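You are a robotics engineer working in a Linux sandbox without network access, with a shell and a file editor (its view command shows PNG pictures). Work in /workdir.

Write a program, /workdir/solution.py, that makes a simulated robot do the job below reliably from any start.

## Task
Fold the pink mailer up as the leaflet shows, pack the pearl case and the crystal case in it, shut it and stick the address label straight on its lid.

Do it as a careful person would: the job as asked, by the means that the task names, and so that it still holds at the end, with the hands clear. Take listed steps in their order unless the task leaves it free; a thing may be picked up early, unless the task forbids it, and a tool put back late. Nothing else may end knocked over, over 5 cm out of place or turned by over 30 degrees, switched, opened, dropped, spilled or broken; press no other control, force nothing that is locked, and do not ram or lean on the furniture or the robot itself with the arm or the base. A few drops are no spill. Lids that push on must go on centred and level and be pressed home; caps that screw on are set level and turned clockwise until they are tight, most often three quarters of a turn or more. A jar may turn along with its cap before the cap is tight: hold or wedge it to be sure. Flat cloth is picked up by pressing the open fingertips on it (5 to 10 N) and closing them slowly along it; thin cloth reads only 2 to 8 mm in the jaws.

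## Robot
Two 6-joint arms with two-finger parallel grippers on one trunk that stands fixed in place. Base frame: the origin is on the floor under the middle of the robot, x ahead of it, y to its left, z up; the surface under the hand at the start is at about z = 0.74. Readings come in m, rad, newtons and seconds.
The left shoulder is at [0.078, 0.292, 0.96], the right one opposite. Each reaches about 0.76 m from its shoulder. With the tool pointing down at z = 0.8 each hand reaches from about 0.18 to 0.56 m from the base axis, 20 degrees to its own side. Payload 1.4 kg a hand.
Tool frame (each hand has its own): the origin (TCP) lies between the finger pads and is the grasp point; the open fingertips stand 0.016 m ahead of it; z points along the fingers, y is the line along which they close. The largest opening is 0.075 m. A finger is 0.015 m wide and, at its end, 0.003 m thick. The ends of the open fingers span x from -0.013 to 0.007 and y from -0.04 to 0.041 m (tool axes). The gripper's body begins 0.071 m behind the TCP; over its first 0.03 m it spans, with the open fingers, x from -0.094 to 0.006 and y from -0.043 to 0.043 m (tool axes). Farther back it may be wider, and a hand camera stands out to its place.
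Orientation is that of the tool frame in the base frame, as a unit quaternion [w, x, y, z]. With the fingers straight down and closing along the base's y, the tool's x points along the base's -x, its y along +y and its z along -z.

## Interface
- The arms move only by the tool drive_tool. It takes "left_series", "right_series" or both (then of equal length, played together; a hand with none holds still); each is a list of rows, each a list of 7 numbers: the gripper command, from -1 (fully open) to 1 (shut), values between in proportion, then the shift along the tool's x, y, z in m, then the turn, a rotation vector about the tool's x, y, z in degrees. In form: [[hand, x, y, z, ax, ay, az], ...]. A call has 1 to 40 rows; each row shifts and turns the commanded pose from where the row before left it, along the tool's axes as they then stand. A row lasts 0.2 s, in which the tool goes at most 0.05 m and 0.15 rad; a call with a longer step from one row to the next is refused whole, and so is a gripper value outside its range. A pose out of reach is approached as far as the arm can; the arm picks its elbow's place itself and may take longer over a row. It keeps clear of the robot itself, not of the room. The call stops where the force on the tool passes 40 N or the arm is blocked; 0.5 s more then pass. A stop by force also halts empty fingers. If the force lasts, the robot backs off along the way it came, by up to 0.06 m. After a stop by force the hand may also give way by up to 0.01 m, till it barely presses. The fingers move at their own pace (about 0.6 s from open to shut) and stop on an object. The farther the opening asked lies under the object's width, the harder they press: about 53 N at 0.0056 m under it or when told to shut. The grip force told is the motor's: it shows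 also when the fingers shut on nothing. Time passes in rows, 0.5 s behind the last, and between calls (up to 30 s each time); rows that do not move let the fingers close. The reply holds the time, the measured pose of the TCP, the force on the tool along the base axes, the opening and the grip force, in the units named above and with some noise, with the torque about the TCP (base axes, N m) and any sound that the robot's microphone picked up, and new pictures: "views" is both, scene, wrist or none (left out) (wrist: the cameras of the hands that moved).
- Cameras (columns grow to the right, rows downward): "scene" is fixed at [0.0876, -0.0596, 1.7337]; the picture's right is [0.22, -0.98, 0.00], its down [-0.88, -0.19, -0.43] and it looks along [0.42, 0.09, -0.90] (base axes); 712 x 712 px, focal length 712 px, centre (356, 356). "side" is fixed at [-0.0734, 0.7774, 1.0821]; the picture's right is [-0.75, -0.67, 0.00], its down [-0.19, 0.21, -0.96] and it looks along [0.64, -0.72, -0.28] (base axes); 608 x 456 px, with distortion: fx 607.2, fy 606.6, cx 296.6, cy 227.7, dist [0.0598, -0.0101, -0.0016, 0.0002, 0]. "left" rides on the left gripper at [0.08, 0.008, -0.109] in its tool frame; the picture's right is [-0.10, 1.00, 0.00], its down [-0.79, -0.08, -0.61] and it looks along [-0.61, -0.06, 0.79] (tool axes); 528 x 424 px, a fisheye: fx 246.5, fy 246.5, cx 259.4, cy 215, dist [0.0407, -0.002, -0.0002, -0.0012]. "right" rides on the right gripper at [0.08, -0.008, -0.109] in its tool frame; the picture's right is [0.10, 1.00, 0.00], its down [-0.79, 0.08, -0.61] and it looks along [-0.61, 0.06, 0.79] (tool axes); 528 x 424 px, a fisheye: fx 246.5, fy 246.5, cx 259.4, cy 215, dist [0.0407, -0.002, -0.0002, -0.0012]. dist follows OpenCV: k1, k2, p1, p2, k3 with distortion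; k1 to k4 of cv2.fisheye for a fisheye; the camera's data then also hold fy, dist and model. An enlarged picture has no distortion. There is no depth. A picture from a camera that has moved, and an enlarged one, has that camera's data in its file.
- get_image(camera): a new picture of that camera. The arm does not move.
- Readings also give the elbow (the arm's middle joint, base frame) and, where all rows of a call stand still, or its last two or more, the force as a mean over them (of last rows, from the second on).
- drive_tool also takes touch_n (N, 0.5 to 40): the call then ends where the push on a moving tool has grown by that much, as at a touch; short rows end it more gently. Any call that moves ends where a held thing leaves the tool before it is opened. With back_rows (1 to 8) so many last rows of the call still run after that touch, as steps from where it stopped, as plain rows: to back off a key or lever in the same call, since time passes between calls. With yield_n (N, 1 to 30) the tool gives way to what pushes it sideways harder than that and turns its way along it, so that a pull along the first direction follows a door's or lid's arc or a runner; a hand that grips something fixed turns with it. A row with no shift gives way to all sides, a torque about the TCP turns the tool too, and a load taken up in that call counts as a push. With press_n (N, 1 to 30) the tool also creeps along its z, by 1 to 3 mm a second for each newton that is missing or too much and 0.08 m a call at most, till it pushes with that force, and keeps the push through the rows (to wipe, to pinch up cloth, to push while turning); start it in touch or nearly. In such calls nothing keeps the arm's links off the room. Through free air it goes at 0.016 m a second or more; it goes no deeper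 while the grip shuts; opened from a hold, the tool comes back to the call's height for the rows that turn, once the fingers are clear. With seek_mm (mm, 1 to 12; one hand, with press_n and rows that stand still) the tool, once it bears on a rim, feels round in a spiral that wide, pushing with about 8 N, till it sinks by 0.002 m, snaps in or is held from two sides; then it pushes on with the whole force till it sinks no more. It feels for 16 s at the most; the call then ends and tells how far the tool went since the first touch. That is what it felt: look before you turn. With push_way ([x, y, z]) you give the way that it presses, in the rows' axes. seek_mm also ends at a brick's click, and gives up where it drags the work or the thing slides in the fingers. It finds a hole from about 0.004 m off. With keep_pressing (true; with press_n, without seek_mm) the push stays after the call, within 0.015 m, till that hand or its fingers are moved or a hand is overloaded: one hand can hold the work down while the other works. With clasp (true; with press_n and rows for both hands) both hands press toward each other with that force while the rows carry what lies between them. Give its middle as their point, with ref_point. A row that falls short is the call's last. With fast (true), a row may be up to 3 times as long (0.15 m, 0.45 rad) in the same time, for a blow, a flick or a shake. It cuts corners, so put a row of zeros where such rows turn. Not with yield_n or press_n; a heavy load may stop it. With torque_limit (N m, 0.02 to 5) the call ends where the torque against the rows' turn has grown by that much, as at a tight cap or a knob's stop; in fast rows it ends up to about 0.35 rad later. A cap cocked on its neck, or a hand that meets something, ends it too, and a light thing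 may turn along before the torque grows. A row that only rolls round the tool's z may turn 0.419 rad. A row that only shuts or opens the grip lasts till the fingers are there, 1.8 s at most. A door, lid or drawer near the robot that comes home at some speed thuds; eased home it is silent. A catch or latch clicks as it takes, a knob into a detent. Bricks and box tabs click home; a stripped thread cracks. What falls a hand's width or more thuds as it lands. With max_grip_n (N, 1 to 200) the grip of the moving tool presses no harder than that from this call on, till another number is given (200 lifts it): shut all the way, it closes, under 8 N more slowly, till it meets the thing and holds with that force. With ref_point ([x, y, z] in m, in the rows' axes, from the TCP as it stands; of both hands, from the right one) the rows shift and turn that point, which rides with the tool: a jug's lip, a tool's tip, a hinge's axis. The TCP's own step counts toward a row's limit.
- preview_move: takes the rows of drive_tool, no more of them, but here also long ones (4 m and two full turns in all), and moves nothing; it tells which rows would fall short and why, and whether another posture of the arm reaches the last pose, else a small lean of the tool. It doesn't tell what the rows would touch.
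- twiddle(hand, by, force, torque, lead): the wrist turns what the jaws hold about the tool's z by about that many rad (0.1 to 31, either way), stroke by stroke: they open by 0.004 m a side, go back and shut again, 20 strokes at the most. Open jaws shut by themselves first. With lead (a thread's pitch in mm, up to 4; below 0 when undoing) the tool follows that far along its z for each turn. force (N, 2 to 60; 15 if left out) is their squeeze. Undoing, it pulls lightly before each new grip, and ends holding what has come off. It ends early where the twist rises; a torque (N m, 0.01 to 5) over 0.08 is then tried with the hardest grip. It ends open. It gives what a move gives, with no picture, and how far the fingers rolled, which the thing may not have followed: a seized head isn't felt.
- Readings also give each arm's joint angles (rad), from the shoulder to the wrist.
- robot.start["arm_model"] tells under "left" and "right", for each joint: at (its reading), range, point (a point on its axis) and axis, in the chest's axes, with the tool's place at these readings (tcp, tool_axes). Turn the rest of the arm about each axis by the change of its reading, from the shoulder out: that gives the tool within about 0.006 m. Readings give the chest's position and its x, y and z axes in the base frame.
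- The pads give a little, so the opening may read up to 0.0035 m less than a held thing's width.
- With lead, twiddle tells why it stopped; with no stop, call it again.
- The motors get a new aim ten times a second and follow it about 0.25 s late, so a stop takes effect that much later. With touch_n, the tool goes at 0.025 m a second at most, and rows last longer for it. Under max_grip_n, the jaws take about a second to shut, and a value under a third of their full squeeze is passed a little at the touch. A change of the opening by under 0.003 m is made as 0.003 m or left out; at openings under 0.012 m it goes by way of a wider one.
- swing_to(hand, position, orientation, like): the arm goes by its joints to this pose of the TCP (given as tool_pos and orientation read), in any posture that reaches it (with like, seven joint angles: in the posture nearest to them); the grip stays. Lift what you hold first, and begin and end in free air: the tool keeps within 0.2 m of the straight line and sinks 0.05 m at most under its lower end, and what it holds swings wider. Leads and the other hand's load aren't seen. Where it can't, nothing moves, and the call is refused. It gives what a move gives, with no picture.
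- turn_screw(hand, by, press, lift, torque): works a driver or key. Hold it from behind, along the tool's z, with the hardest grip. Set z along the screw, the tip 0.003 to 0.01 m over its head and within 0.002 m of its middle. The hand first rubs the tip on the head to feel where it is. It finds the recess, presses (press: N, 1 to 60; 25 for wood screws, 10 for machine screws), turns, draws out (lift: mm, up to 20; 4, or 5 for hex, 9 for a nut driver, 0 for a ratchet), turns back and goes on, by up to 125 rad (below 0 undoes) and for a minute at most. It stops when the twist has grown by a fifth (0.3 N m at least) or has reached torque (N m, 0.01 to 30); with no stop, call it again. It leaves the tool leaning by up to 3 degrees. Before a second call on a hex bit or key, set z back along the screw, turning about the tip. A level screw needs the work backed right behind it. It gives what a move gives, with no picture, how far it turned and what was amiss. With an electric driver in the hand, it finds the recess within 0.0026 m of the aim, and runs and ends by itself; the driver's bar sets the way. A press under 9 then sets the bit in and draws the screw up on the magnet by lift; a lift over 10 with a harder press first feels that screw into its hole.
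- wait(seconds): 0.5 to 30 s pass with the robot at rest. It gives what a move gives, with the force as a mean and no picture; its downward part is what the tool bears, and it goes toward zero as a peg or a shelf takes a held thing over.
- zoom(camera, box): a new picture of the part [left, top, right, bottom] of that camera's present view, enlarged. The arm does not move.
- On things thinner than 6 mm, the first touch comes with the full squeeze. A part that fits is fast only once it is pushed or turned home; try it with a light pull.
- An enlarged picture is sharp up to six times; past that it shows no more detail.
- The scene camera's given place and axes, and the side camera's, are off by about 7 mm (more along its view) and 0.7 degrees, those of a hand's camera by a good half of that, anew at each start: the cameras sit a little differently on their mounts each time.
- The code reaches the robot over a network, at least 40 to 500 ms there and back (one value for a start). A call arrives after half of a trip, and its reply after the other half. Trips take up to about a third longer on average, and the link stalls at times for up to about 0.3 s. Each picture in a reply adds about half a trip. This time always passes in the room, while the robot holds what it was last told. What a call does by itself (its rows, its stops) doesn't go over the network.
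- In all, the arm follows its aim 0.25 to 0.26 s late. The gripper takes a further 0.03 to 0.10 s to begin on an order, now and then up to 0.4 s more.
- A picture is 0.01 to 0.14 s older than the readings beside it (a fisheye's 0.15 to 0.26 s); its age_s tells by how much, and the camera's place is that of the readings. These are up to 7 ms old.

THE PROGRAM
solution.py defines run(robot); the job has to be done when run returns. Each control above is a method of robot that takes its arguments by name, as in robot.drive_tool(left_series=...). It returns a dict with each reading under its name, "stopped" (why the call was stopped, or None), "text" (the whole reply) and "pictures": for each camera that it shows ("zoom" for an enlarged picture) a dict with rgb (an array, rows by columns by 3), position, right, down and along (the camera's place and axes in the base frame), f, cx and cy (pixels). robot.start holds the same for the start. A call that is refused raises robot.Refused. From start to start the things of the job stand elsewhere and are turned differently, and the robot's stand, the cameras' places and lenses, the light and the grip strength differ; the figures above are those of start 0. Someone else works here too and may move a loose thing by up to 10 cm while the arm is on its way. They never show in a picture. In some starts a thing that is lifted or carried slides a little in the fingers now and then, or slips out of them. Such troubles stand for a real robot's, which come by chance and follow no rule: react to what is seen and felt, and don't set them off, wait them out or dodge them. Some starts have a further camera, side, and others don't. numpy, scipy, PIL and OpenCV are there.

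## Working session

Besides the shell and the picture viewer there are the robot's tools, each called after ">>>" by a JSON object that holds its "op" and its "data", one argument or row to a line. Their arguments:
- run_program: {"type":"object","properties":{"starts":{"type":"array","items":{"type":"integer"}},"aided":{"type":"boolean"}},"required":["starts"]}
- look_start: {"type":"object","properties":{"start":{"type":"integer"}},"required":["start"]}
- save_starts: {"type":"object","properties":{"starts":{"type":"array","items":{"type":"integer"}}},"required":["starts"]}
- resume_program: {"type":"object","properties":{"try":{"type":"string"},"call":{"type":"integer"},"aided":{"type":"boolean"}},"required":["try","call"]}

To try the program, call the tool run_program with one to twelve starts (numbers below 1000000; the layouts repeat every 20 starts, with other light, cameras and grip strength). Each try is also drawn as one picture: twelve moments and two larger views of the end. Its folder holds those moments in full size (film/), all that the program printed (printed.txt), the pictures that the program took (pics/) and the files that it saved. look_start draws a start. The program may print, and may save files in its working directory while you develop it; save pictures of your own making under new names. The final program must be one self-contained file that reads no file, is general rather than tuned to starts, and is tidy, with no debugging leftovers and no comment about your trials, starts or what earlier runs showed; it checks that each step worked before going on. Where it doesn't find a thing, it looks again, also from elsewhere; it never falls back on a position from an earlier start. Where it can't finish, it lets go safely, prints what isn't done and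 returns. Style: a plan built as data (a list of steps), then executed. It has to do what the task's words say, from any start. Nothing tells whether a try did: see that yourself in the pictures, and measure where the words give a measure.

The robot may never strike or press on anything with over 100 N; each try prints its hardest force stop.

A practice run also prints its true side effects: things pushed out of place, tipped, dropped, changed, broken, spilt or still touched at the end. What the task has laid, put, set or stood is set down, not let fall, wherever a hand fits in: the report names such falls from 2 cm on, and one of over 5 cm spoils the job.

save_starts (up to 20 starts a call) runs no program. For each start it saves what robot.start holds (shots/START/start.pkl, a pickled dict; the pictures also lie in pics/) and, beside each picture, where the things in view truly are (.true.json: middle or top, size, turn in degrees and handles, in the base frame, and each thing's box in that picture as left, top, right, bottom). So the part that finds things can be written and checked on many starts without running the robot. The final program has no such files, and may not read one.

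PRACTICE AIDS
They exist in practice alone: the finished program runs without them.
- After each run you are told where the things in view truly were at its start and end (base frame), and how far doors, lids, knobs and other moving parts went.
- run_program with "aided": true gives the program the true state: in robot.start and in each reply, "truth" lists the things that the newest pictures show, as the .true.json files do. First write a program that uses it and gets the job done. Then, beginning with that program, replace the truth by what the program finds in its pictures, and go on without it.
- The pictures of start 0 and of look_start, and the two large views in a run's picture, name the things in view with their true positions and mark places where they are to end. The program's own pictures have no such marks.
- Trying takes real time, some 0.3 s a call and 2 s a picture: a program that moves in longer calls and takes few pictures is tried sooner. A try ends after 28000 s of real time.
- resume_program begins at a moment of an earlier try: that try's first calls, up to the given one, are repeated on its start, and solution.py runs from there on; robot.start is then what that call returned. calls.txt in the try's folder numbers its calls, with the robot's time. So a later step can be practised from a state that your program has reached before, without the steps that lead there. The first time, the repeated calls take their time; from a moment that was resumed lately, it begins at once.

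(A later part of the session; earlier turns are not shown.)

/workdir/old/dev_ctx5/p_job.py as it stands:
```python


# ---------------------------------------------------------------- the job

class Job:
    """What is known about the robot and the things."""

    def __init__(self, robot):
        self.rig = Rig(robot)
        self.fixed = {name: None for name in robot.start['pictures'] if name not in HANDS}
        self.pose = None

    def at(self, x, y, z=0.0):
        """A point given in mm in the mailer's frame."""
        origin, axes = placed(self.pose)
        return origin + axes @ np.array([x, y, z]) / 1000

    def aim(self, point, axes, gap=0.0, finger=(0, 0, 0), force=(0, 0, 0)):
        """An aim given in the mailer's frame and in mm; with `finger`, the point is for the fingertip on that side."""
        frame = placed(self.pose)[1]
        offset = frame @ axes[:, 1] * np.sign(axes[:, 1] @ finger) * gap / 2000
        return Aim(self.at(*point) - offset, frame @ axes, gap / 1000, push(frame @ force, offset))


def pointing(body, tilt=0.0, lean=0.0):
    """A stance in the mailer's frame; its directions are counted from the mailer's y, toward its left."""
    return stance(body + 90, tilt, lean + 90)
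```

```bash
cd /workdir/dev; cat p_job.py
```

```text
# ---------------------------------------------------------------- carrying moves out

TRAY_FLOOR = (0.16, 0.1, 0.02)     # where a case is clear of the wings and the tuck flap
APART = 0.02        # the two wrists have to keep this far apart, m
AMPLE = 0.014       # more room than this is no better, m
STATIONS = np.array([(x, y, yaw) for x in np.arange(0.27, 0.45, 0.01) for y in np.arange(-0.14, 0.15, 0.02)
                     for yaw in range(-138, -47, 6)])
SPOTS = np.array([(x, y, 0) for x in np.arange(0.25, 0.66, 0.025) for y in np.arange(-0.55, 0.56, 0.025)])
AROUND = np.mgrid[-0.27:0.271:0.005, -0.27:0.271:0.005].reshape(2, -1).T
BEARINGS = [(0, 0, 0), (60, 0, 0), (-70, 0, 0), (0, 20, 180), (0, 15, 90), (-70, 15, 0)]    # body, tilt and lean of a left hand that slides things
FOLLOWING = 0.62    # the share of the fingertips' way that a thing under them follows
POSTS = [(0.35, 0.25, 0), (0.30, 0.42, 70), (0.42, 0.19, 0), (0.30, 0.17, -50)]    # where the left hand looks round from: x, y, body
DETOURS = list(product((0, -0.07, -0.15, 0.06), (0, 0.08, 0.16), (0, 0.05, 0.11)))


def rehearse(moves, before=()):
    """The poses that moves lead each hand through, and those that the two hands have at once: [{hand: (tips, axes, gaps)}]."""
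    def unlike(a, b):
        return np.linalg.norm(a.tip - b.tip) + 0.1 * np.linalg.norm(a.axes - b.axes) + abs(a.gap - b.gap)

    now, kept = dict(before), {}
    for verb, hand, aims, _ in moves:
        for i, one in enumerate(aims, 1):
            now[hand] = completed(one, now.get(hand, one))
            for hands, least in (((hand,), 0.002 if i == len(aims) else 0.01), (HANDS, 0.025)):
                if now.keys() >= set(hands) and all(sum(unlike(now[h], old[h]) for h in hands) > least for old in kept.setdefault(hands, [])):
                    kept[hands].append(dict(now))
        if verb in ('leave', 'spare'):
            now.pop(hand, None)
    return [{h: [np.array([old[h][i] for old in frames]) for i in range(3)] for h in hands} for hands, frames in kept.items()]


def differing(a, b):
    """About how far (m) the mailer's rim moves between two poses."""
    return np.linalg.norm((a - b)[..., :2], axis=-1) + 0.002 * np.abs(wrap((a - b)[..., 2]))


def moved(one, pose):
    """An aim of a thing's own frame in the base frame."""
    origin, axes = placed(pose)
    changes = {'tip': lambda v: origin + axes @ v, 'axes': lambda v: axes @ v, 'push': lambda v: np.r_[axes @ v[:3], axes @ v[3:]]}
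    return one._replace(**{key: change(getattr(one, key)) for key, change in changes.items() if getattr(one, key) is not None})


class Job:
    """What is known about the things, and the means to move among them."""

    def __init__(self, robot):
        self.rig = Rig(robot)
        self.poses = {}
        self.angles = dict.fromkeys(list(PANELS)[1:], 0.0)
        self.packed = set()
        self.room = None
        self.busy = {}      # the hands that touch something, with their last aims in that thing's frame
        self.carried = {}   # what each hand carries
        self.pinch = None
        self.shunned = []   # places of the mailer that have proved bad for the present step

    def fingertip(self, hand):
        """Where a hand is in the mailer's frame."""
        origin, axes = placed(self.poses['mailer'])
        return axes.T @ (self.rig.where(hand)[0] - origin)

    def blocks(self, but=None):
        """The cases that lie on the table."""
        return {name: Block(self.poses[name], size) for name, size in CASES.items()
                if name not in (but, *self.packed, *self.carried.values())}

    def state(self):
        return np.r_[self.poses['mailer'], [self.angles[name] for name in CREASES]]

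    def card(self):
        return cKDTree(in_room(self.poses['mailer'], card_points(self.angles)))

    def lookout(self, hand):
        return Aim(np.array([0.35, np.clip(self.poses['mailer'][1], -0.1, 0.1) + SIGN[hand] * 0.25, 0.94]), DOWN,
                   0.0 if hand in self.carried else OPENING)

    def leeway(self, hand, tips, axes, gaps, blocks=(), card=None):
        """By how much (m) each of these poses of a hand is within reach and clear of everything."""
        arm = self.rig.arms[hand]
        postures = arm.read_at(tips, axes)
        balls = hull(tips, axes, gaps)
        clear = np.fmin(self.room.clearance(balls), from_blocks(BEAM[:1], hull(*arm.pose(postures), gaps))) - 0.005
        clear = np.minimum(clear, from_blocks(blocks, balls))
        if card:
            clear = np.minimum(clear, card.query(balls, distance_upper_bound=0.08)[0])
        ends = balls[..., FINGERTIPS, :]
        footing = np.where(ends[..., 2] < TABLE + 0.008, on_map(self.room.top, ends) - 0.006, 1.0)
        return np.min([(clear - BALLS).min(-1), footing.min(-1), 0.25 * (arm.margin(postures) - 0.04)], 0)

    def slack(self, rehearsal, poses, blocks=(), card=None):
        """The least leeway of rehearsed moves, for each pose of the thing that they are meant for."""
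        least = np.full(len(poses), 1.0)
        for part in sorted(rehearsal, key=len):
            hopeful = least > -0.01
            turns = placed(poses[hopeful])[1][:, None]
            there = {hand: (in_room(poses[hopeful], tips), turns @ axes, gaps) for hand, (tips, axes, gaps) in part.items()}
            room = AMPLE + 4 * (apart(self.rig.arms, there) - APART) if len(part) == 2 else self.leeway(*part, *next(iter(there.values())), blocks, card)
            least[hopeful] = np.minimum(least[hopeful], room.min(1, initial=1.0))
        return least

    def perform(self, moves, thing='mailer'):
        for verb, hand, aims, options in (move for move in moves if move.verb != 'spare'):
            for one in aims:
                self.busy[hand] = completed(one, self.busy.get(hand, one))
            arguments = [hand, [moved(one, self.poses[thing]) for one in aims]] if hand else []
            getattr(self, verb)(*arguments, **options)

    def swing(self, hand, goal, rest=0):
        """Take the freest of many ways to the goal."""
        rig, card, blocks, other = self.rig, self.card(), self.blocks().values(), self.rig.aim[OTHER[hand]]
        rig.correct(hand, -rig.arms[hand].shift)
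        tips, axes = rig.arms[hand].arc(rig.aim[hand][:2], goal[:2], 0.04)
        if np.isnan(tips).any():
            raise Cramped(f'a pose lies out of the {hand} arm\'s reach')
        bump = np.sin(np.linspace(0, np.pi, len(tips) + 1)[1:, None])
        ways = np.array([tips + np.minimum(steep * bump, 1) * detour * [1, SIGN[hand], 1] for steep in (2, 1) for detour in DETOURS])
        turns = np.broadcast_to(axes, ways.shape + (3,))
        room = np.minimum(self.leeway(hand, ways, turns, goal.gap, blocks, card),
                          apart(rig.arms, {hand: (ways, turns, goal.gap), OTHER[hand]: other[:3]}) - APART)
        if hand in self.carried:
            room = np.minimum(room, card.query(ways, distance_upper_bound=0.08)[0] - 0.04)
        best = np.argmin((np.clip(AMPLE - room, 0, None) ** 2).sum(1) + 2e-4 * np.abs(ways - tips).max(1).sum(1))
        log_way(hand, room[best], best)
        way = [Aim(tip, turned, goal.gap, FREE) for tip, turned in zip(ways[best], axes)]
        rig.travel({hand: way[(len(way) - 1) % 2::2]}, rest=rest, carrying=hand in self.carried)

    def withdraw(self, hand):
        if hand not in self.busy and np.linalg.norm(self.rig.aim[hand].tip - self.lookout(hand).tip) > 0.05:
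            self.swing(hand, self.lookout(hand), rest=2)

    def approach(self, hand, aims, by):
        self.withdraw(OTHER[hand])
        self.swing(hand, aims[0], rest=2)
        if by:
            self.glance(hand, by)

    def play(self, ways, **options):
        stop = self.rig.play(ways, carrying=bool(self.carried.keys() & ways.keys()), **options)
        if stop:
            raise Trouble(f'a hand was stopped: {stop}')

    def go(self, hand, aims, settle=False, **options):
        self.play({hand: aims}, **options)
        if settle:
            self.rig.settle(hand)

    def leave(self, hand, aims, **options):
        self.carried.pop(hand, None)
        if aims:
            self.go(hand, aims, **options)
        self.busy.pop(hand, None)
        self.swing(hand, self.lookout(hand), rest=2)

    def hold(self, seconds):
        self.rig.call('wait', seconds=seconds)

    def holds(self, hand, width):
        return abs(self.rig.gap(hand) + 0.002 - width) < 0.005

    def held(self, hand, _, name, width):
        if not self.holds(hand, width):
            raise Trouble(f'the {name} is not in the fingers')
        self.carried[hand] = name

    def recover(self):
        """Let go of whatever the hands touch, but not of the label, and draw them back."""
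        for hand in sorted(self.busy, key=self.rig.gap, reverse=True):
            now = self.rig.aim[hand]
            gap = 0.0 if self.carried.get(hand) == 'label' else min(max(self.rig.gap(hand), now.gap) + 0.012, OPENING)
            ways = now.tip + np.array([(0.045, 0.035), (0.045, 0), (0, 0.035), (0.015, 0)]) @ [UP, -now.axes[:, 2]]
            clear = ways[np.argmax(np.minimum(self.leeway(hand, ways, np.array([now.axes] * 4), gap), 0.005))]
            self.rig.play({hand: [Aim(push=FREE), Aim(gap=gap, rows=3), Aim(clear)]}, step=0.015, max_grip_n=200 if gap else 30)
            if gap:
                self.carried.pop(hand, None)
            del self.busy[hand]
            self.withdraw(hand)

    # ------------------------------------------------------------ looking

    def glance(self, hand, name):
        """Check from close by that a thing is still in its place, and learn how far the hand is off there."""
        view, pose, tip = self.rig.see(hand), self.poses[name], self.rig.aim[hand].tip
        if name == 'mailer':
            edges, kind = card_edges([view], self.state()), OF_CARD
        elif name == 'label':
            edges, kind = label_edges([view], pose, FEEDER[2]), OF_LABEL
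        else:
            edges, kind = case_edges([view], name, pose, self.state()), OF_BLOCK
        shift, share = seeming_shift(view, edges[0], kind, tip)
        log_glance(self, hand, name, view, shift, share)
        if share < 0.35 or np.linalg.norm(shift) > 0.008:
            raise Trouble(f'the {name} is not where it was')
        self.rig.correct(hand, -shift)

    def close_views(self):
        """What the free hands' cameras and the fixed ones show of the mailer."""
        free = [hand for hand in HANDS if hand not in self.busy]
        for hand in free:
            self.withdraw(hand)
        points = in_room(self.poses['mailer'], card_points(self.angles, True))
        return [view for view in [self.rig.see(hand) for hand in free] + [self.rig.see(name, points, 20) for name in self.rig.fixed] if view]

    def look_round(self):
        """More and more views of the whole table, from one post after another."""
        free, views = [hand for hand in HANDS if hand not in self.busy], []
        for x, y, body in POSTS:
            posts = {hand: self.lookout(hand)._replace(tip=np.array([x, SIGN[hand] * y, 0.98]), axes=stance(SIGN[hand] * body, 10, 180)) for hand in free}
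            self.rig.travel({hand: self.rig.direct(hand, post) for hand, post in posts.items()}, rest=2)
            views += [self.rig.see(name) for name in (*free, *self.rig.fixed)]
            yield views

    def look(self, bent=None):
        """Find the mailer anew; `bent` tells which creases should have changed, and to what."""
        bent, before, pose = bent or {}, dict(self.angles), self.poses['mailer']
        raised = [name for name in CREASES if name in bent or abs(before[name]) > 4]
        self.angles.update(bent)
        for views in chain([self.close_views()], self.look_round()):
            fits = [find_card(views[-6:], pose, self.angles, bent)]
            if fits[0][2] < 0.68:
                fits += [find_card(views[-6:], start, before, raised) for start in (pose, pink_middle(views, pose, before))]
            found, angles, share = max(fits, key=lambda fit: fit[2])
            log_look(self, views[-6:], bent, found, angles, share)
            if share > 0.58:
                self.poses['mailer'], self.angles = found, angles
                return views
        raise Trouble('the mailer is not to be seen')

    def locate(self, *names, least=1):
        """Find cases or the label anew, from at least so many posts."""
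        missing = set(names)
        for count, views in enumerate(self.look_round(), 1):
            for name in sorted(missing) if count >= least else ():
                pose, share = find_label(views) if name == 'label' else find_case(views, name, self.state())
                log_locate(self, views, name, pose, share)
                if share > (0.7 if count < len(POSTS) else 0.5):
                    self.poses[name] = pose
                    missing.remove(name)
            if not missing:
                return views
        raise Trouble(f'the {missing.pop()} is not to be seen')

    # ------------------------------------------------------------ making room for a step

    def lying(self, poses, blocks=()):
        """By how much the mailer, folded as it is, would keep clear of things and on the table at these poses."""
        points = np.vstack([card_points(self.angles, True), card_points(self.angles)])
        points = in_room(poses, points[np.unique((points / 0.015).round(), axis=0, return_index=True)[1]])
        base = in_room(poses, card_points({}, True)[:4])
        clear = np.minimum(self.room.clearance(points), from_blocks(blocks, points))
        return np.minimum(clear.min(-1) - 0.002, on_map(self.room.top, base).min(-1) + 0.015)

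    def rating(self, aims, poses, blocks=()):
        rating = self.lying(poses, blocks)
        fit = rating > min(-0.005, np.median(rating))
        for bad in self.shunned:
            fit &= differing(poses, bad) > 0.025
        if fit.any():
            rating[fit] = np.minimum(rating[fit], self.slack(aims, poses[fit], blocks))
        return np.where(fit, np.minimum(rating, AMPLE), -1.0)

    def route(self, goal):
        """Poses that lead the mailer to the goal, bulging as far as it takes to pass things by."""
        start, middle = self.poses['mailer'], np.array([[0, 0.043, 0]])
        spin = wrap(goal[2] - start[2])
        ends = in_room(np.array([start, goal]), middle)[:, 0]
        t = np.linspace(0, 1, int(max(abs(spin) / 5, np.linalg.norm(ends[1] - ends[0]) / 0.012)) + 3)[:, None]
        turned = start * UP + t * spin * UP
        straight = turned + ends[0] + t * (ends[1] - ends[0]) - in_room(turned, middle)[:, 0]
        bulges = np.array([(x, y, 0) for x in np.arange(-0.08, 0.09, 0.02) for y in np.arange(-0.08, 0.09, 0.02)])
        routes = straight + np.sin(np.pi * t) * bulges[:, None]
        cost = (np.clip(0.018 - self.lying(routes), 0, None) ** 2).mean(1) + 2e-4 * np.linalg.norm(bulges, axis=1)
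        return routes[cost.argmin()]

    def make_room(self, moves):
        """Shift the mailer, and any case that is in the way, till the moves can be made."""
< truncated lines 280-315 >
... / 2 * UP, 0.0545 if shut else CARD)
        self.perform(take_front(self, hand))
        self.tow(route[:reach[hand]])
        self.perform(release_front(self, hand))

    def tow(self, route):
        """Lead the mailer along the route with the hand that holds it."""
        (hand, grip), = self.busy.items()
        self.go(hand, [moved(grip._replace(push=FREE), pose) for pose in route] + [moved(grip, route[-1])], step=0.008, rest=2)
        self.poses['mailer'] = route[-1]

    def strokes(self, name, route, points, height):
        """For each hand, ways to bear on a thing's level top while it goes along the route: (steps that work, tips, axes)."""
        top = cKDTree(points[np.abs(points[:, 2] - height) < 0.003, :2])
        off = cKDTree(AROUND[top.query(AROUND)[0] > 0.007])
        raised = cKDTree(np.vstack([points[points[:, 2] > height + 0.004], UP]))
        spots = top.data[np.unique((top.data / 0.025).round(), axis=0, return_index=True)[1]]
        way = [np.c_[spots, np.full(len(spots), height)]]
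        for a, b in zip(route, route[1:]):
            way.append(way[-1] + (in_room(b, way[-1]) - in_room(a, way[-1])) @ placed(b)[1] * (1 / FOLLOWING - 1))
        tips, (origins, turns) = in_room(route, way), placed(route)
        gone = np.linalg.norm(tips - tips[0], axis=-1)
        footing = np.minimum(off.query(np.array(way)[..., :2])[0] - 0.014 - 0.1 * gone, 0.12 - gone)
        strokes = {hand: [] for hand in HANDS}
        for hand, (body, tilt, lean) in product(set(HANDS) - set(self.carried), BEARINGS):
            axes = stance(SIGN[hand] * body, tilt, SIGN[hand] * lean)
            ends = tips + 0.005 * np.sin(np.radians(tilt)) * UP
            balls = (hull(ends, axes, 0.014) - origins[:, None, None]) @ turns[:, None]
            rooms = [self.leeway(hand, ends + over * UP, np.broadcast_to(axes, ends.shape + (3,)), 0.014, self.blocks(name).values())
                     for over in (0, 0.07)] + [footing, (raised.query(balls, distance_upper_bound=0.06)[0] - BALLS).min(-1) - 0.004]
            steps = np.cumprod(np.min(rooms, 0) > 0, 0).sum(0)
            strokes[hand] += [(count, ends[:, i], axes) for i, count in enumerate(steps) if count > 2]
        return strokes

    def drag(self, name, route, points, height):
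        """Slide a thing along the first part of the route under the fingertips: of both hands if they can, for one cannot turn it."""
        strokes = self.strokes(name, route, points, height)
        teams = [(0.01 * one[0], {hand: one}) for hand in HANDS for one in strokes[hand]]
        teams += [(min(a[0], b[0]) + 25 * min(np.linalg.norm(a[1][0] - b[1][0]), 0.24), {'left': a, 'right': b})
                  for a in strokes['left'] for b in strokes['right'] if a[1][0, 1] > b[1][0, 1] + 0.09]
        for _, team in sorted(teams, key=lambda team: -team[0]):
            count = min(steps for steps, _, _ in team.values())
            poses = {hand: (tips[:count], np.array([axes] * count), 0.014) for hand, (_, tips, axes) in team.items()}
            if len(team) == 1 or apart(self.rig.arms, poses).min() > APART:
                break
        else:
            raise Trouble(f'no hand can slide the {name}')
        log('  drag', name, count, 'of', len(route), [(h, t[0].round(2), a[0][:, 0].round(1)) for h, (t, a, _) in poses.items()])

        def over(hand, i, height, force=0, pull=0, rows=1):
            tips, axes, gap = poses[hand]
            return Aim(tips[i] + height * UP, axes[i], gap, push(pull * unit(tips[i] - tips[i - 1]) - force * UP), rows)

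        for hand in team:
            self.swing(hand, over(hand, 0, 0.07))
        self.busy.update(dict.fromkeys(team))
        self.play({h: [over(h, 0, 0.005), over(h, 0, 0, rows=2), over(h, 0, 0, 5.5)] for h in team}, rest=1)
        self.play({h: [over(h, i, 0, 5.5, 3.3) for i in range(1, count)] for h in team}, step=0.012, rest=2)
        self.poses[name] = route[count - 1]
        self.play({h: [over(h, -1, 0, 3), over(h, -1, 0), over(h, -1, 0.07)] for h in team})
        for hand in team:
            self.leave(hand, [])

    # ------------------------------------------------------------ moving the cases

    def ways_to_take(self, name, candidates):
        """Those of the grips by which the case can be taken, each with its leeway."""
        pose, blocks, card = self.poses[name][None], self.blocks(name).values(), self.card()
        rated = [(self.slack(rehearse(take(name, grip, 2)), pose, blocks, card)[0], grip) for grip in candidates]
        return [(min(room, AMPLE), grip) for room, grip in rated if room > 0]

    def carry(self, name, grip, goal, floor=0):
        """Take a case to the goal, or back to where it was if it cannot be set down there."""
        start = self.poses[name]
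        try:
            self.perform(take(name, grip), name)
            self.poses[name] = goal
            self.perform(put(name, grip, floor), name)
        except Trouble:
            if grip.hand in self.carried and self.holds(grip.hand, grip.width / 1000):
                self.poses[name] = start
                self.play({grip.hand: [Aim(np.r_[self.rig.aim[grip.hand].tip[:2], TABLE + CARRY / 1000], push=FREE)]})
                self.perform(put(name, grip), name)
            self.carried.clear()
            raise

    def stow(self, names, swept):
        """Set one of these cases down well away from the swept points, where it will be easy to pack."""
        self.locate(*names)
        away = cKDTree(swept[swept[:, 2] < TABLE + 0.06, :2]).query(SPOTS[:, :2])[0]
        for name in names:
            blocks, free = self.blocks(name).values(), self.bare(name)
            merit = np.minimum(away, 0.14) - 0.15 * np.linalg.norm(SPOTS[:, :2] - self.poses[name][:2], axis=1)
            spots = SPOTS[np.argsort(-np.where((free > 0.055) & (away > 0.055), merit, -1))[:30]]
            goals = (spots[:, None] + np.arange(0, 180, 20)[:, None] * UP).reshape(-1, 3)
            handy = np.max([self.slack(rehearse(take(name, grip)), goals, blocks) for grip in grips(name, [PACKING_LEAN])], 0)
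            for _, grip in sorted(self.ways_to_take(name, grips(name, (20, 35, 5, 50, -15), True)), key=lambda way: -way[0]):
                both = np.concatenate([goals, goals + 180 * UP])
                room = np.minimum(self.slack(rehearse(put(name, grip)), both, blocks), np.tile(handy, 2))
                if room.max() > 0.005:
                    goal = both[np.argmax(np.minimum(room, AMPLE) - 0.0003 * np.tile(np.arange(len(goals)) // 9, 2))]
                    log('  stow', name, self.poses[name].round(3), grip, goal.round(3))
                    return self.carry(name, grip, goal)
        self.fetch(names[0])

    def bare(self, name):
        """How much bare table there is round each spot, if this case is not counted."""
        places = SPOTS + TABLE * UP
        return np.min([on_map(self.room.top, places), self.room.clearance(places), from_blocks(self.blocks(name).values(), places) - 0.02], 0)

    def fetch(self, name):
        """Slide a case that no hand can take to the nearest spot where one can."""
        start, blocks, card = self.poses[name], self.blocks(name).values(), self.card()
        goals = SPOTS[(self.bare(name) > 0.045) & (card.query(SPOTS + TABLE * UP)[0] > 0.05)] + start * UP
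        room = np.max([self.slack(rehearse(take(name, grip, 2)), goals, blocks, card) for grip in grips(name, (35, 5))], 0)
        goal = goals[np.argmax(np.minimum(room, AMPLE) - 0.15 * np.linalg.norm(goals - start, axis=1))]
        length, width, height = CASES[name]
        top = AROUND[(np.abs(AROUND) < [length / 2, width / 2]).all(1)]
        self.drag(name, np.linspace(start, goal, 12), np.c_[top, np.full(len(top), height)], height)


# ---------------------------------------------------------------- the steps; each one checks that it has worked

def measure(job):
    job.poses['mailer'] = calibrate(job.rig)


def survey(job):
    views = job.locate('label', *CASES, least=3)
    job.room = Room(views, job.poses['mailer'], Block(feeder_pose(job.poses['label']), FEEDER))
    job.look()


def bend(job, wanted, moves, *arguments):
    """Make the moves unless the creases are at the wanted angles already: {crease: (least, usual, most)}."""
    def amiss():
        return [name for name, (least, _, most) in wanted.items() if not least <= job.angles[name] <= most]

    if amiss():
        job.make_room(moves(job, *arguments))
        job.perform(moves(job, *arguments))
        job.look({name: usual for name, (_, usual, _) in wanted.items()})
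    for name in amiss():
        raise Trouble(f'the {name} stands at {job.angles[name]:.0f} degrees')


def lock(job, hand, moves):
    """Roll a side wall over and lock it."""
    walls = [f'{hand} {name}' for name in ('outer', 'top', 'inner')]
    if not latched(job, hand):
        job.make_room(moves(job))
        job.perform(moves(job))
        job.look(dict(zip(walls + ['back'], [89.7] * 4)) if latched(job, hand) else dict(zip(walls + ['back'], (51, 40, 72, 70))))
    if not latched(job, hand) or min(job.angles[name] for name in walls + ['back']) < 80:
        raise Trouble(f'the {hand} wall has not locked')


def pack(job, name, place):
    """Take a case and set it down on the tray's floor, `place` mm right of the middle."""
    def in_tray(grip):
        return np.r_[in_room(job.poses['mailer'], [(place / 1000, 0.004, 0)])[0, :2], job.poses['mailer'][2] + 90 - grip.body]

    for _ in range(5):
        job.locate(name)
        corners = in_room(job.poses[name], [(x, y, 0) for x in (-0.5, 0.5) for y in (-0.5, 0.5)] * np.array(CASES[name]))
        if from_blocks([Block(job.poses['mailer'], TRAY_FLOOR, -0.01)], corners).max() < 0:
            return job.packed.add(name)
        job.make_room([go('left', *[aim((place, 4, z), pointing(0, PACKING_LEAN, 180), 55) for z in (7, CARRY)])])
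        ways = [(min(room, job.slack(rehearse(put(name, grip, 1.6)), in_tray(grip)[None])[0]), grip)
                for room, grip in job.ways_to_take(name, grips(name, [PACKING_LEAN]))]
        room, grip = max(ways, default=(0, None))
        log('  pack', name, room, grip)
        if room > 0:
            job.carry(name, grip, in_tray(grip), 1.6)
        else:
            job.stow([name], job.card().data)
        job.look()
    raise Trouble(f'the {name} is not in the mailer')


def peel_label(job):
    job.locate('label')
    job.room.feeder = Block(feeder_pose(job.poses['label']), np.subtract(FEEDER, 0.014))     # now the fingers have to come close to it
    for pinch in PINCHES:
        if job.slack(rehearse(peel(pinch)), job.poses['label'][None])[0] > 0 and job.rating(rehearse(stick(pinch)), STATIONS).max() > 0.005:
            break
    else:
        raise Trouble('no hand can reach the label')
    log('  pinch', pinch)
    job.pinch = pinch
    job.make_room(stick(pinch))
    job.perform(peel(pinch), 'label')
    job.busy.clear()
    job.withdraw(pinch.hand)
    views = [job.rig.see(name) for name in (pinch.hand, *job.rig.fixed)]
    share = borne_out(views, label_edges(views, job.poses['label'], FEEDER[2]), OF_LABEL, 0.002)
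    log('  note left on feeder', round(share, 2))
    if share > 0.5:
        job.carried.clear()
        raise Trouble('the label is still on its feeder')


def label_on_lid(job):
    """Where on the lid the label lies (mm)."""
    views, (origin, axes) = job.look(), placed(job.poses['mailer'])
    pose, share = fit_label(views, np.r_[(origin + axes @ np.r_[LABEL_AT, 0] / 1000)[:2], job.poses['mailer'][2]], LID_TOP / 1000)
    log_case(job, views, 'label', (pose, share))
    if share < 0.4:
        raise Trouble('the label is not on the lid')
    return 1000 * (axes.T @ (placed(pose)[0] - origin))[:2]


def stick_label(job):
    if job.carried:
        job.make_room(stick(job.pinch))
        job.perform(stick(job.pinch))
    label_on_lid(job)


def smooth_label(job):
    middle = label_on_lid(job)
    job.make_room(smooth('left', middle))
    job.perform(smooth('left', middle))
    label_on_lid(job)


# ---------------------------------------------------------------- the plan

PLAN = [('measure the arms against the mailer', measure),
        ('look round', survey),
        *[(f'loosen the {h} inner wall', bend, {f'{h} inner': (13, 19, 180)}, flip, h, f'{h} inner', 0, 0, 50) for h in HANDS],
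        *[step for h in HANDS for step in (
            (f'lift the {h} back ear', bend, {f'{h} back ear': (6.5, 10, 180)}, flip, h, f'{h} back ear', 72, 0, 33),
            (f'fold the {h} back ear', bend, {f'{h} back ear': (88, 98, 125)}, sweep, h, f'{h} back ear', 74, 0, 25, 0, 163,
             (-SIDE[h] * 45, -20), pointing(0, 15, SIDE[h] * 90), 1.2))],
        ('lift the front wall', bend, {'front': (11, 18, 180)}, flip, 'left', 'front', -70, -90, 35),
        ('raise the front wall', bend, {'front': (78, 87, 95)}, sweep, 'left', 'front', -66, -90, 1, 75, 150, (55, 0), pointing(0, 32, -90), 3.5),
        *[(f'fold the {h} front ear', bend, {f'{h} front ear': (86, 98, 135)}, fold_front_ear, h) for h in HANDS[::-1]],
        ('lift the back wall', bend, {'back': (24, 35, 95)}, lift_back),
        ('lock the left side wall', lock, 'left', lock_left),
        ('lock the right side wall', lock, 'right', lock_right),
        ('pack the crystal case', pack, 'crystal case', 30),
        ('pack the pearl case', pack, 'pearl case', -30),
        *[(f'fold the {h} wing', bend, {f'{h} wing': (83, 91, 100)}, fold_wing, h) for h in HANDS[::-1]],
        ('fold the tuck flap', bend, {'tuck': (52, 62, 130)}, fold_tuck),
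        ('shut the lid', bend, {'lid': (85, 90, 95)}, shut),
        ('peel the label off its feeder', peel_label),
        ('lay the label on the lid', stick_label),
        ('press the label on', smooth_label)]
TRIES = 5


def attempt(job, step, *arguments):
    """Carry a step out, afresh after each trouble. Returns the last trouble, or None if the step is done."""
    job.shunned = []
    for count in range(TRIES):
        try:
            if count and job.room:
                job.recover()
                job.look()
            return step(job, *arguments)
        except Trouble as trouble:
            log('  TROUBLE', trouble)
            if isinstance(trouble, Cramped) and job.room:
                job.shunned.append(job.poses['mailer'])
            last = trouble
    return last


def let_go(job):
    """Leave everything lying, with the hands clear."""
    job.recover()
    if job.carried:
        job.perform(put_back(job.pinch), 'label')


def run(robot):
    job = Job(robot)
    for done, (name, *step) in enumerate(PLAN):
        trouble = attempt(job, *step)
        if trouble:
            print(f'Could not {name}: {trouble}. Not done: ' + '; '.join(name for name, *_ in PLAN[done:]) + '.')
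            attempt(job, let_go)
            return
    print('The mailer is folded, packed, shut and labelled.')
```

```bash
cd /workdir/dev; sed -n 278,318p p_job.py; cat f_see.py
```

```text
    def make_room(self, moves):
        """Shift the mailer, and any case that is in the way, till the moves can be made."""
        aims = rehearse(moves, self.busy)
        for _ in range(16):
            here, blocks = self.poses['mailer'], self.blocks()
            if self.rating(aims, here[None], blocks.values())[0] >= 0:
                return
            poses = np.vstack([STATIONS, here])
            far = np.abs(np.c_[poses[:, :2] - here[:2], poses[:, 1], wrap(poses[:, 2] + 90)]) @ [0.02, 0.02, 0.03, 0.0002]
            rating = self.rating(aims, poses, blocks.values())
            if not self.busy and (rating - far).max() < 0.75 * AMPLE - far.min():
                rating = np.maximum(rating, self.rating(aims, poses) - 0.25 * AMPLE)
            goal = poses[np.argmax(rating - far)]
            log('  room', here.round(3), '->', goal.round(3), f'rating {rating[np.argmax(rating - far)] * 1000:.0f}')
            if self.rating(aims, goal[None])[0] < 0:
                break
            route = self.route(goal)
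            swept = np.vstack([in_room(route, card_points(self.angles)).reshape(-1, 3)] + [
                hull(in_room(goal, tips), placed(goal)[1] @ axes, gaps).reshape(-1, 3) for part in aims for tips, axes, gaps in part.values()])
            crowding = [name for name, block in blocks.items() if from_blocks([block], swept).min() < 0.012]
            if crowding and not self.busy:
                self.stow(crowding, swept)
                self.look()
                continue
            self.shift(route)
            self.look()
            if differing(self.poses['mailer'], here) < 0.004:
                self.shunned.append(goal)
        raise Trouble('there is no room to work on the mailer')

    def shift(self, route):
        """Take the mailer along the route, or along its first part: by its front wall if that stands free."""
        if self.busy:
            return self.tow(route)
        reach = {hand: np.cumprod(self.slack(rehearse(take_front(self, hand)), route) > 0).sum() for hand in HANDS}
        hand, shut = max(reach, key=reach.get), self.angles['lid'] > 45
        if shut or self.angles['front'] < 70 or reach[hand] < 3:
            return self.drag('mailer', route, card_points(self.angles) + CARD / 2 * UP, 0.0545 if shut else CARD)
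        self.perform(take_front(self, hand))
        self.tow(route[:reach[hand]])
        self.perform(release_front(self, hand))


# ---------------------------------------------------------------- colours

WOOD = np.array([0.105, 0.087])


class Colours:
    """What each pixel of a view looks like, with the camera's colour cast taken out."""

    def __init__(self, rgb):
        red, green, blue = np.moveaxis(cv2.GaussianBlur(rgb.astype(np.float32), (0, 0), 0.8), -1, 0)
        self.light = (red + green + blue) / 3
        tint = np.stack([red - green, green - blue], -1) / (3 * self.light + 15)[..., None]
        table = (np.abs(tint - WOOD) < 0.04).all(-1) & (self.light > 40)
        if table.mean() > 0.02:
            tint -= np.median(tint[table], 0) - WOOD
        self.red, self.yellow = tint[..., 0], tint[..., 1]
        self.wood = ramp(self.red, 0.05, 0.08) * ramp(self.yellow, 0.035, 0.065) * ramp(self.light, 15, 35)
        self.pink = ramp(self.red, 0.045, 0.075) * (1 - ramp(self.yellow, 0.025, 0.06)) * ramp(self.light, 18, 35)
        self.ground = np.minimum(self.wood + self.pink, 1)
        self.anything = np.ones_like(self.ground)
        self.usual = np.median(self.light[table]) if table.any() else 100.0
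        self.look = np.stack([np.log(self.light + 12), 4 * self.red, 6 * self.yellow], -1)

    @cached_property
    def white(self):
        return ramp(self.light / self.usual, 1.15, 1.4) * (1 - ramp(np.hypot(self.red, self.yellow), 0.04, 0.07))

    @cached_property
    def dark(self):
        return (1 - ramp(self.light / self.usual, 0.9, 1.2)) * (1 - ramp(np.hypot(self.red, self.yellow), 0.05, 0.08))

    @cached_property
    def blue(self):
        return ramp(-self.yellow, 0.04, 0.09) * (1 - ramp(self.red, 0.0, 0.04))

    @cached_property
    def green(self):
        return ramp(-self.red, 0.04, 0.1) * ramp(self.yellow, -0.01, 0.03)


def ramp(values, low, high):
    return np.clip((values - low) / (high - low), 0, 1).astype(np.float32)


# ---------------------------------------------------------------- fitting models to edges

Edges = namedtuple('Edges', 'points along inward part')
OF_CARD, OF_BLOCK, OF_LABEL = ('pink', 'anything'), ('anything', 'ground'), ('white', 'anything')   # what lies inside and outside an edge


def border(outline, step, margin=1.5):
    """Points along a flat polygon's sides, with the directions along them and into it."""
    outline = np.array(outline, float)
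    hand = np.sign(cv2.contourArea(outline.astype(np.float32), True))
    rows = []
    for a, b in zip(outline, np.roll(outline, -1, 0)):
        length, way = np.linalg.norm(b - a), np.r_[unit(b - a), 0]
        count = int((length - 2 * margin) / step + 0.7)
        rows += [(np.r_[a, 0] + way * (length / 2 + step * (i - (count - 1) / 2)), way, hand * np.cross(UP, way)) for i in range(count)]
    return [np.array(column) for column in zip(*rows)]


def steps_across(view, edges, offsets, kind):
    """How plain a step of colour there is at each offset (px) outward of edge points, and how the offset grows as they move."""
    pixels = view.project(edges.points)
    moves = np.stack([view.project(edges.points + 1e-4 * axis) - pixels for axis in np.eye(3)], 1) / 1e-4
    tangent, inward = (np.einsum('nk,nkj->nj', way, moves) for way in (edges.along, edges.inward))
    normal = unit(np.c_[-tangent[:, 1], tangent[:, 0]])
    normal = normal[:, None] * -np.sign((inward * normal).sum(1))[:, None, None]
    lines, colours = pixels[:, None] + offsets[:, None] * normal, view.colours
    merit = np.linalg.norm(view.sample(colours.look, lines - 1.3 * normal) - view.sample(colours.look, lines + 1.3 * normal), axis=-1) / 0.12
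    for name, side in zip(kind, (-2.3, 2.3)):
        merit *= view.sample(getattr(colours, name), lines + side * normal)
    return merit * view.inside(pixels, 8)[:, None], (moves * normal).sum(-1)


def support(views, edges, kind=OF_CARD, slack=0.0008):
    """For each edge point that no arm hides, between 0 and 1, how well its view bears it out."""
    shares = [np.zeros(0)]
    for view, seen in zip(views, edges):
        if len(seen.part):
            merit, _ = steps_across(view, seen, np.linspace(-1, 1, 3) * slack * view.scale(seen.points), kind)
            pixels = view.project(seen.points[:, None] + seen.inward[:, None] * [[0.003], [-0.003]])
            free = view.sample(view.colours.white if kind == OF_LABEL else view.colours.ground, pixels).max(1) > 0.5
            shares.append(ramp(merit.max(1), 0.6, 2)[free])
    return np.concatenate(shares)


def vote(views, edges, motions, changes, kind=OF_CARD):
    """Of these small changes of the state, the one that lays most edge points on steps of colour."""
    votes = np.zeros(len(changes))
    for view, seen in zip(views, edges):
        if len(seen.part):
            stride = max(1.0, 0.001 * view.scale(seen.points))
            merit, slope = steps_across(view, seen, np.arange(-24, 25) * stride, kind)
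            offsets = np.einsum('nk,njk->nj', slope, motions(seen)[:, :changes.shape[1]]) @ changes.T / stride
            merit = cv2.blur(ramp(merit, 0.6, 2), (3, 1))
            votes += np.take_along_axis(merit, np.clip(offsets.round().astype(int) + 24, 0, 48), 1).sum(0)
    return changes[np.argmax(votes)] * votes.any()


def refine(views, edges, motions, spread, state, expected, reach, kind=OF_CARD):
    """One step that brings edges nearer to where the views show them; each view may be a little off by itself.

    `motions(edges)` tells how their points move with each value of the state.
    """
    rows, misses = [np.zeros((0, len(state) + 3 * len(views)))], [np.zeros(0)]
    for i, (view, seen) in enumerate(zip(views, edges)):
        if len(seen.part):
            scale, line = view.scale(seen.points), np.linspace(-1, 1, 21)
            merit, slope = steps_across(view, seen, line * (reach * scale + 1), kind)
            miss, good = peaks(np.sqrt(merit) * (1 - 0.4 * line ** 2), line * (reach * scale + 1))
            own = np.zeros((len(miss), 3 * len(views)))
            own[:, 3 * i:3 * i + 3] = slope * view.doubt
            noise = np.hypot(0.6, scale * max(0.0005, reach / 4))
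            rows.append(np.c_[np.einsum('nk,njk->nj', slope, motions(seen)) * spread, own][good] / noise)
            misses.append(miss[good] / noise)
    pull = np.r_[(expected - state) / spread, np.zeros(3 * len(views))]
    change, _ = robust_step(np.vstack(rows), np.concatenate(misses), 1.0, 4 * np.eye(len(pull)), 4 * pull)
    return state + change[:len(state)] * spread


NUDGES = np.mgrid[-7:8, -7:8, -4:5].reshape(3, -1).T * [0.002, 0.002, 1.0]


def turned_about(points, pivot, axis):
    """How points move per degree of a turn."""
    return np.radians(np.cross(axis, points - pivot))


def sliding(points, pose):
    """How the points of a thing on the table move with its x, y and turn."""
    return np.stack(np.broadcast_arrays(X, Y, turned_about(points, placed(pose)[0], UP)), 1)


# ---------------------------------------------------------------- the folded mailer in pictures

CREASES = list(PANELS)[1:]


def carriers(name):
    """The creases that a panel turns with."""
    return [] if name == 'base' else carriers(PANELS[name][0]) + [name]


CARRIED = np.array([[crease in carriers(name) for crease in CREASES] for name in PANELS])
CONVEX = [ConvexHull(outline).equations for *_, outline in PANELS.values()]


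def trace_panels():
    """The borders of all panels and slots on the flat blank (mm), and for each point the crease that it lies on, or -1."""
    parts = [(i, border(outline, 4.0)) for i, (*_, outline) in enumerate(PANELS.values())]
    parts += [(0, (points, along, -inward)) for points, along, inward in (border(1000 * slot, 4.0) for slot in SLOTS)]
    rim = Edges(*(np.vstack([part[k] for _, part in parts]) for k in range(3)), np.concatenate([[i] * len(part[0]) for i, part in parts]))
    creases = np.full(len(rim.part), -1)
    for i, (name, (parent, point, way, outline)) in list(enumerate(PANELS.items()))[1:]:
        across = np.array([-way[1], way[0]])
        ends = [at for at in outline if abs((np.array(at) - point) @ way) < 0.5] @ across
        on = (np.abs((rim.points[:, :2] - point) @ way) < 0.5) & (np.abs(rim.points[:, :2] @ across - ends.mean()) < np.ptp(ends) / 2)
        creases[on & np.isin(rim.part, [i, list(PANELS).index(parent)])] = i - 1
    return rim, creases


RIM, ON_CREASE = trace_panels()


def folded(state):
    """Each panel's turn and shift (mm) in the base frame, for a state: the mailer's pose and then its creases' angles."""
    origin, axes = placed(state[:3])
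    turns, shifts = map(np.array, zip(*fold(dict(zip(CREASES, state[3:]))).values()))
    return axes @ turns, shifts @ axes.T + 1000 * origin


def unhidden(view, turns, shifts, points, own=-1):
    """Which points (mm) no panel but their own hides from the view."""
    local = (np.vstack([points, 1000 * view.position]) - shifts[:, None]) @ turns
    share = (PIVOT - local[:, :-1, 2]) / (local[:, -1:, 2] - local[:, :-1, 2] + 1e-9)
    hits = local[:, :-1, :2] + share[..., None] * (local[:, -1:, :2] - local[:, :-1, :2])
    return np.all([(share[i] < 0) | (share[i] > 1) | (own == i) | ((hits[i] @ sides[:, :2].T + sides[:, 2]).max(1) > 0.5)
                   for i, sides in enumerate(CONVEX)], 0)


def card_edges(views, state, panels=None):
    """For each view, the borders of those faces of the panels that it can see."""
    turns, shifts = folded(state)
    plain = np.r_[np.abs(state[3:]), 90][ON_CREASE] > 35
    rim = Edges(*(column[plain if panels is None else plain & panels[RIM.part]] for column in RIM))
    points, along, inward = (np.einsum('nij,nj->ni', turns[rim.part], column) for column in rim[:3])
    normal = turns[rim.part, :, 2]
    points += shifts[rim.part] + PIVOT * normal
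    edges = []
    for view in views:
        eye = 1000 * view.position
        facing = (unit(eye - points) * normal).sum(1)
        face = points + PIVOT * np.sign(facing)[:, None] * normal
        free = (np.abs(facing) > 0.12) & (face[:, 2] > 1000 * TABLE - 1) & ((face - eye) @ view.axes[:, 2] > 20)
        free &= unhidden(view, turns, shifts, face + 2 * inward, rim.part)
        edges.append(Edges(face[free] / 1000, along[free], inward[free], rim.part[free]))
    return edges


def card_motions(state):
    turns, shifts = folded(state)
    pivots = np.array([turns[i] @ (*PANELS[name][1], PIVOT) + shifts[i] for i, name in enumerate(CREASES, 1)]) / 1000
    axes = np.array([turns[i] @ np.cross((*PANELS[name][2], 0), UP) for i, name in enumerate(CREASES, 1)])
    return lambda edges: np.concatenate([sliding(edges.points, state[:3]),
                                         turned_about(edges.points[:, None], pivots, axes) * CARRIED[edges.part, :, None]], 1)


def cover_score(views, points):
    """How well sets of points fall on pink rather than on the table."""
    total = 0
    for view in views:
        colours = view.colours
        total = total + view.sample(cv2.blur(0.5 * colours.pink - colours.wood, (3, 3)), view.project(points))
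    return total / len(views)


def place_card(views, state, doubtful):
    """The pose near the given one at which the card, folded as it is, covers the pink best."""
    turns, shifts = folded(np.r_[0, 0, 0, state[3:]])
    part, flat = RIM.part[::5], (RIM.points + 2.5 * RIM.inward + PIVOT * UP)[::5]
    points = (np.einsum('nij,nj->ni', turns[part], flat) + shifts[part]) / 1000 - TABLE * UP
    weights = np.where(doubtful[part], 0.25, 1.0)
    pose, steps = state[:3], np.mgrid[-2:3, -2:3, -2:3].reshape(3, -1).T
    for size in (0.03, 0.02, 0.012, 0.007, 0.004, 0.002):
        poses = pose + steps * size * np.array([1, 1, 400])
        pose = poses[np.argmax(cover_score(views, in_room(poses, points)) @ weights / weights.sum()
                               - np.abs(poses - state[:3]) @ [0.15, 0.15, 0.0004])]
    return pose


def pink_middle(views, pose, angles):
    """The pose that puts the card's middle where the views agree on most pink."""
    points = card_points(angles)
    spots = summits(density(views, 'pink', np.median(points[:, 2]), 0.15), 1)
    return pose + np.r_[spots[0] - in_room(pose, points).mean(0)[:2], 0] if len(spots) else pose


def search_crease(views, state, k, inertia):
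    """The angle of one crease that the edges of its panels bear out best; the present one has this many points' start."""
    def merit(angle):
        trial = np.r_[state[:3 + k], angle, state[4 + k:]]
        borne = (support(views, card_edges(views, trial, CARRIED[:, k]), slack=0.0015) - 0.4).sum()
        return borne - min(abs(angle - state[3 + k]), 10) / 10 * inertia

    return max([state[3 + k], *(np.arange(-10, 100, 2.5) if CREASES[k] in ('back', 'lid') else range(0, 151, 5))], key=merit)


def snapped(angles):
    """The angles with those of a locked side wall, and of what it holds, made exact."""
    angles = dict(angles)
    for side in HANDS:
        if angles[f'{side} outer'] > 85 and abs(angles[f'{side} top'] - 90) < 16 and abs(angles[f'{side} inner'] - 90) < 16:
            angles.update({f'{side} {name}': 89.7 for name in ('outer', 'top', 'inner', 'front ear', 'back ear')})
    return angles


def find_card(views, pose, angles, bent=(), doubt=0.01):
    """The mailer's pose and creases near those expected, and the share of its edges that the views bear out."""
    state = np.r_[pose, [angles[name] for name in CREASES]]
    changed = np.isin(CREASES, list(bent))
    doubtful = CARRIED[:, changed].any(1)

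    def settle(state, reaches, panels=None):
        loose = changed | (np.abs(state[3:]) > 4)
        spread, expected = np.r_[doubt, doubt, 500 * doubt, np.where(changed, 8, np.where(loose, 4, 0.7))], state * np.r_[1, 1, 1, loose]
        for reach in reaches:
            state = refine(views, card_edges(views, state, panels), card_motions(state), spread, state, expected, reach)
        return state

    def start_from(pose):
        trial = np.r_[pose, state[3:]]
        trial[:3] += vote(views, card_edges(views, trial, ~doubtful), card_motions(trial), NUDGES)
        return settle(trial, (0.003, 0.002), ~doubtful)

    state = max([start_from(pose), start_from(place_card(views, state, doubtful))],
                key=lambda trial: (support(views, card_edges(views, trial, ~doubtful)) - 0.3).sum())
    for k in range(len(CREASES)):
        shares = support(views, card_edges(views, state, np.arange(len(PANELS)) == k + 1))
        if changed[k] or len(shares) > 15 and shares.mean() < 0.5:
            state[3 + k] = search_crease(views, state, k, 2 if changed[k] else 12)
    state = settle(state, (0.003, 0.002, 0.0012, 0.0012))
    shares = support(views, card_edges(views, state))
    return state[:3], snapped(zip(CREASES, state[3:])), shares.sum() / (len(shares) + 40)


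# ---------------------------------------------------------------- the cases and the label in pictures

CASES = {'pearl case': (0.070, 0.042, 0.016), 'crystal case': (0.056, 0.046, 0.016)}
HUES = {'pearl case': 'blue', 'crystal case': 'green'}
LABEL = (0.06, 0.08)
FEEDER = (0.12, 0.118, 0.075)
FEEDER_BEHIND = 0.0428      # from the label's middle to the feeder's, along the label's y
LABEL_RIM = border(np.array([(-500, -500), (500, -500), (500, 500), (-500, 500)]) * LABEL, 3.0)


def block_edges(views, pose, size, foot=0.0):
    """For each view, the outline of an upright block against what is behind it."""
    (origin, axes), half, edges = placed(pose), np.array(size) / 2, []
    middle = origin + (foot + half[2]) * UP
    for view in views:
        eye, rows = (view.position - middle) @ axes, []
        for (along, a, b), i, j in product(permutations(range(3)), (-1, 1), (-1, 1)):
            if i * eye[a] > half[a] and j * eye[b] <= half[b]:
                ways = axes.T[[along, a, b]]
                rows += [(middle + [t, i * half[a], j * half[b]] @ ways, ways[0], -j * ways[2], 0)
                         for t in np.arange(0.004 - half[along], half[along] - 0.003, 0.003)]
        edges.append(Edges(*map(np.array, zip(*rows))))
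    return edges


def label_edges(views, pose, height):
    points, along, inward = LABEL_RIM
    axes = placed(pose)[1]
    return [Edges(in_room(pose, points / 1000 + height * UP), along @ axes.T, inward @ axes.T, np.zeros(len(points), int))] * len(views)


def feeder_pose(label):
    return label + FEEDER_BEHIND * heading(label[2] + 90)


def borne_out(views, edges, kind, slack=0.0008):
    shares = support(views, edges, kind, slack)
    return shares.sum() / (len(shares) + 15)


def fit_outline(views, outline, kind, pose):
    """The pose near the given one at which `outline(pose)` fits the views, and the share of it that they bear out."""
    def motions(edges):
        return sliding(edges.points, pose)

    pose = pose + vote(views, outline(pose), motions, NUDGES * [1, 1, 2.5], kind)
    for reach in (0.003, 0.002, 0.001):
        pose = refine(views, outline(pose), motions, np.array([0.01, 0.01, 8]), pose, pose, reach, kind)
    return pose, borne_out(views, outline(pose), kind)


def seeming_shift(view, edges, kind, pivot):
    """How far aside from where they are expected one view shows these edges, at the pivot, and the share that it then bears out."""
    def shifted(state):
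        return [edges._replace(points=pivot + (edges.points - pivot) @ rot(np.radians(state[[4, 5, 2]])).T + state[[0, 1, 3]])]

    def motions(seen):
        about_x, about_y, about_z = (turned_about(seen.points, pivot, axis) for axis in np.eye(3))
        return np.stack(np.broadcast_arrays(X, Y, about_z, UP, about_x, about_y), 1)

    view.doubt, state = 0.0, np.zeros(6)
    if borne_out([view], [edges], kind, 0.002) < 0.5:
        state[:3] = vote([view], [edges], motions, NUDGES, kind)
    for reach in (0.004, 0.003, 0.002, 0.0012):
        state = refine([view], shifted(state), motions, np.array([0.003, 0.003, 1.0, 0.0004, 0.5, 0.5]), state, 0 * state, reach, kind)
    return np.r_[state[:2], 0], borne_out([view], shifted(state), kind)


def density(views, hue, height, width):
    """A map of how much of a colour the views show round each place at this height."""
    cells = 2 * int(width / CELL / 2) + 1
    return sum(cv2.blur(view.from_above(getattr(view.colours, hue), height), (cells, cells)) for view in views)


def summits(chart, count):
    """The highest places of a map that lie apart from each other."""
    tops = (chart >= cv2.dilate(chart, np.ones((13, 13), np.uint8))) & (chart > 0.15 * chart.max() + 0.02)
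    return GRID[tops][np.argsort(-chart[tops])[:count], :2]


def case_edges(views, name, pose, card):
    """For each view, as much of a case's outline as the card in this state leaves to be seen."""
    outlines, panels = block_edges(views, pose, CASES[name], CARD / 2), folded(card)
    shown = [unhidden(view, *panels, 1000 * edges.points, 0) for view, edges in zip(views, outlines)]
    return [Edges(*(column[free] for column in edges)) for edges, free in zip(outlines, shown)]


def find_case(views, name, card):
    """Where a case lies, and how well the views bear that out."""
    hue = sum((1 if case == name else -1) * density(views, HUES[case], 0.011, 0.05) for case in CASES)
    spots = summits(hue * ramp(density(views, 'ground', 0, 0.15), 0.3, 1), 3)
    fits = [fit_outline(views, lambda pose: case_edges(views, name, pose, card), OF_BLOCK, np.r_[spot, angle])
            for spot in spots for angle in range(0, 180, 20)]
    return max(fits, key=lambda fit: fit[1], default=(None, 0))


def fit_label(views, pose, height=FEEDER[2]):
    return fit_outline(views, lambda pose: label_edges(views, pose, height), OF_LABEL, pose)


def find_label(views):
    """Where the label lies on its feeder, and how well the views bear both out."""
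    spots = summits(density(views, 'white', FEEDER[2], 0.06) * density(views, 'dark', FEEDER[2], 0.15), 5)
    fits = [fit_label(views, np.r_[spot, angle]) for spot in spots for angle in range(0, 180, 20)]
    rated = [(pose + spin * UP, share, borne_out(views, block_edges(views, feeder_pose(pose + spin * UP), FEEDER), OF_BLOCK, 0.002))
             for pose, share in fits for spin in (0, 180) if share > 0.4]
    pose, share, feeder = max(rated, key=lambda fit: fit[1] + fit[2], default=(None, 0, 0))
    return pose, min(share, feeder + 0.2)
```

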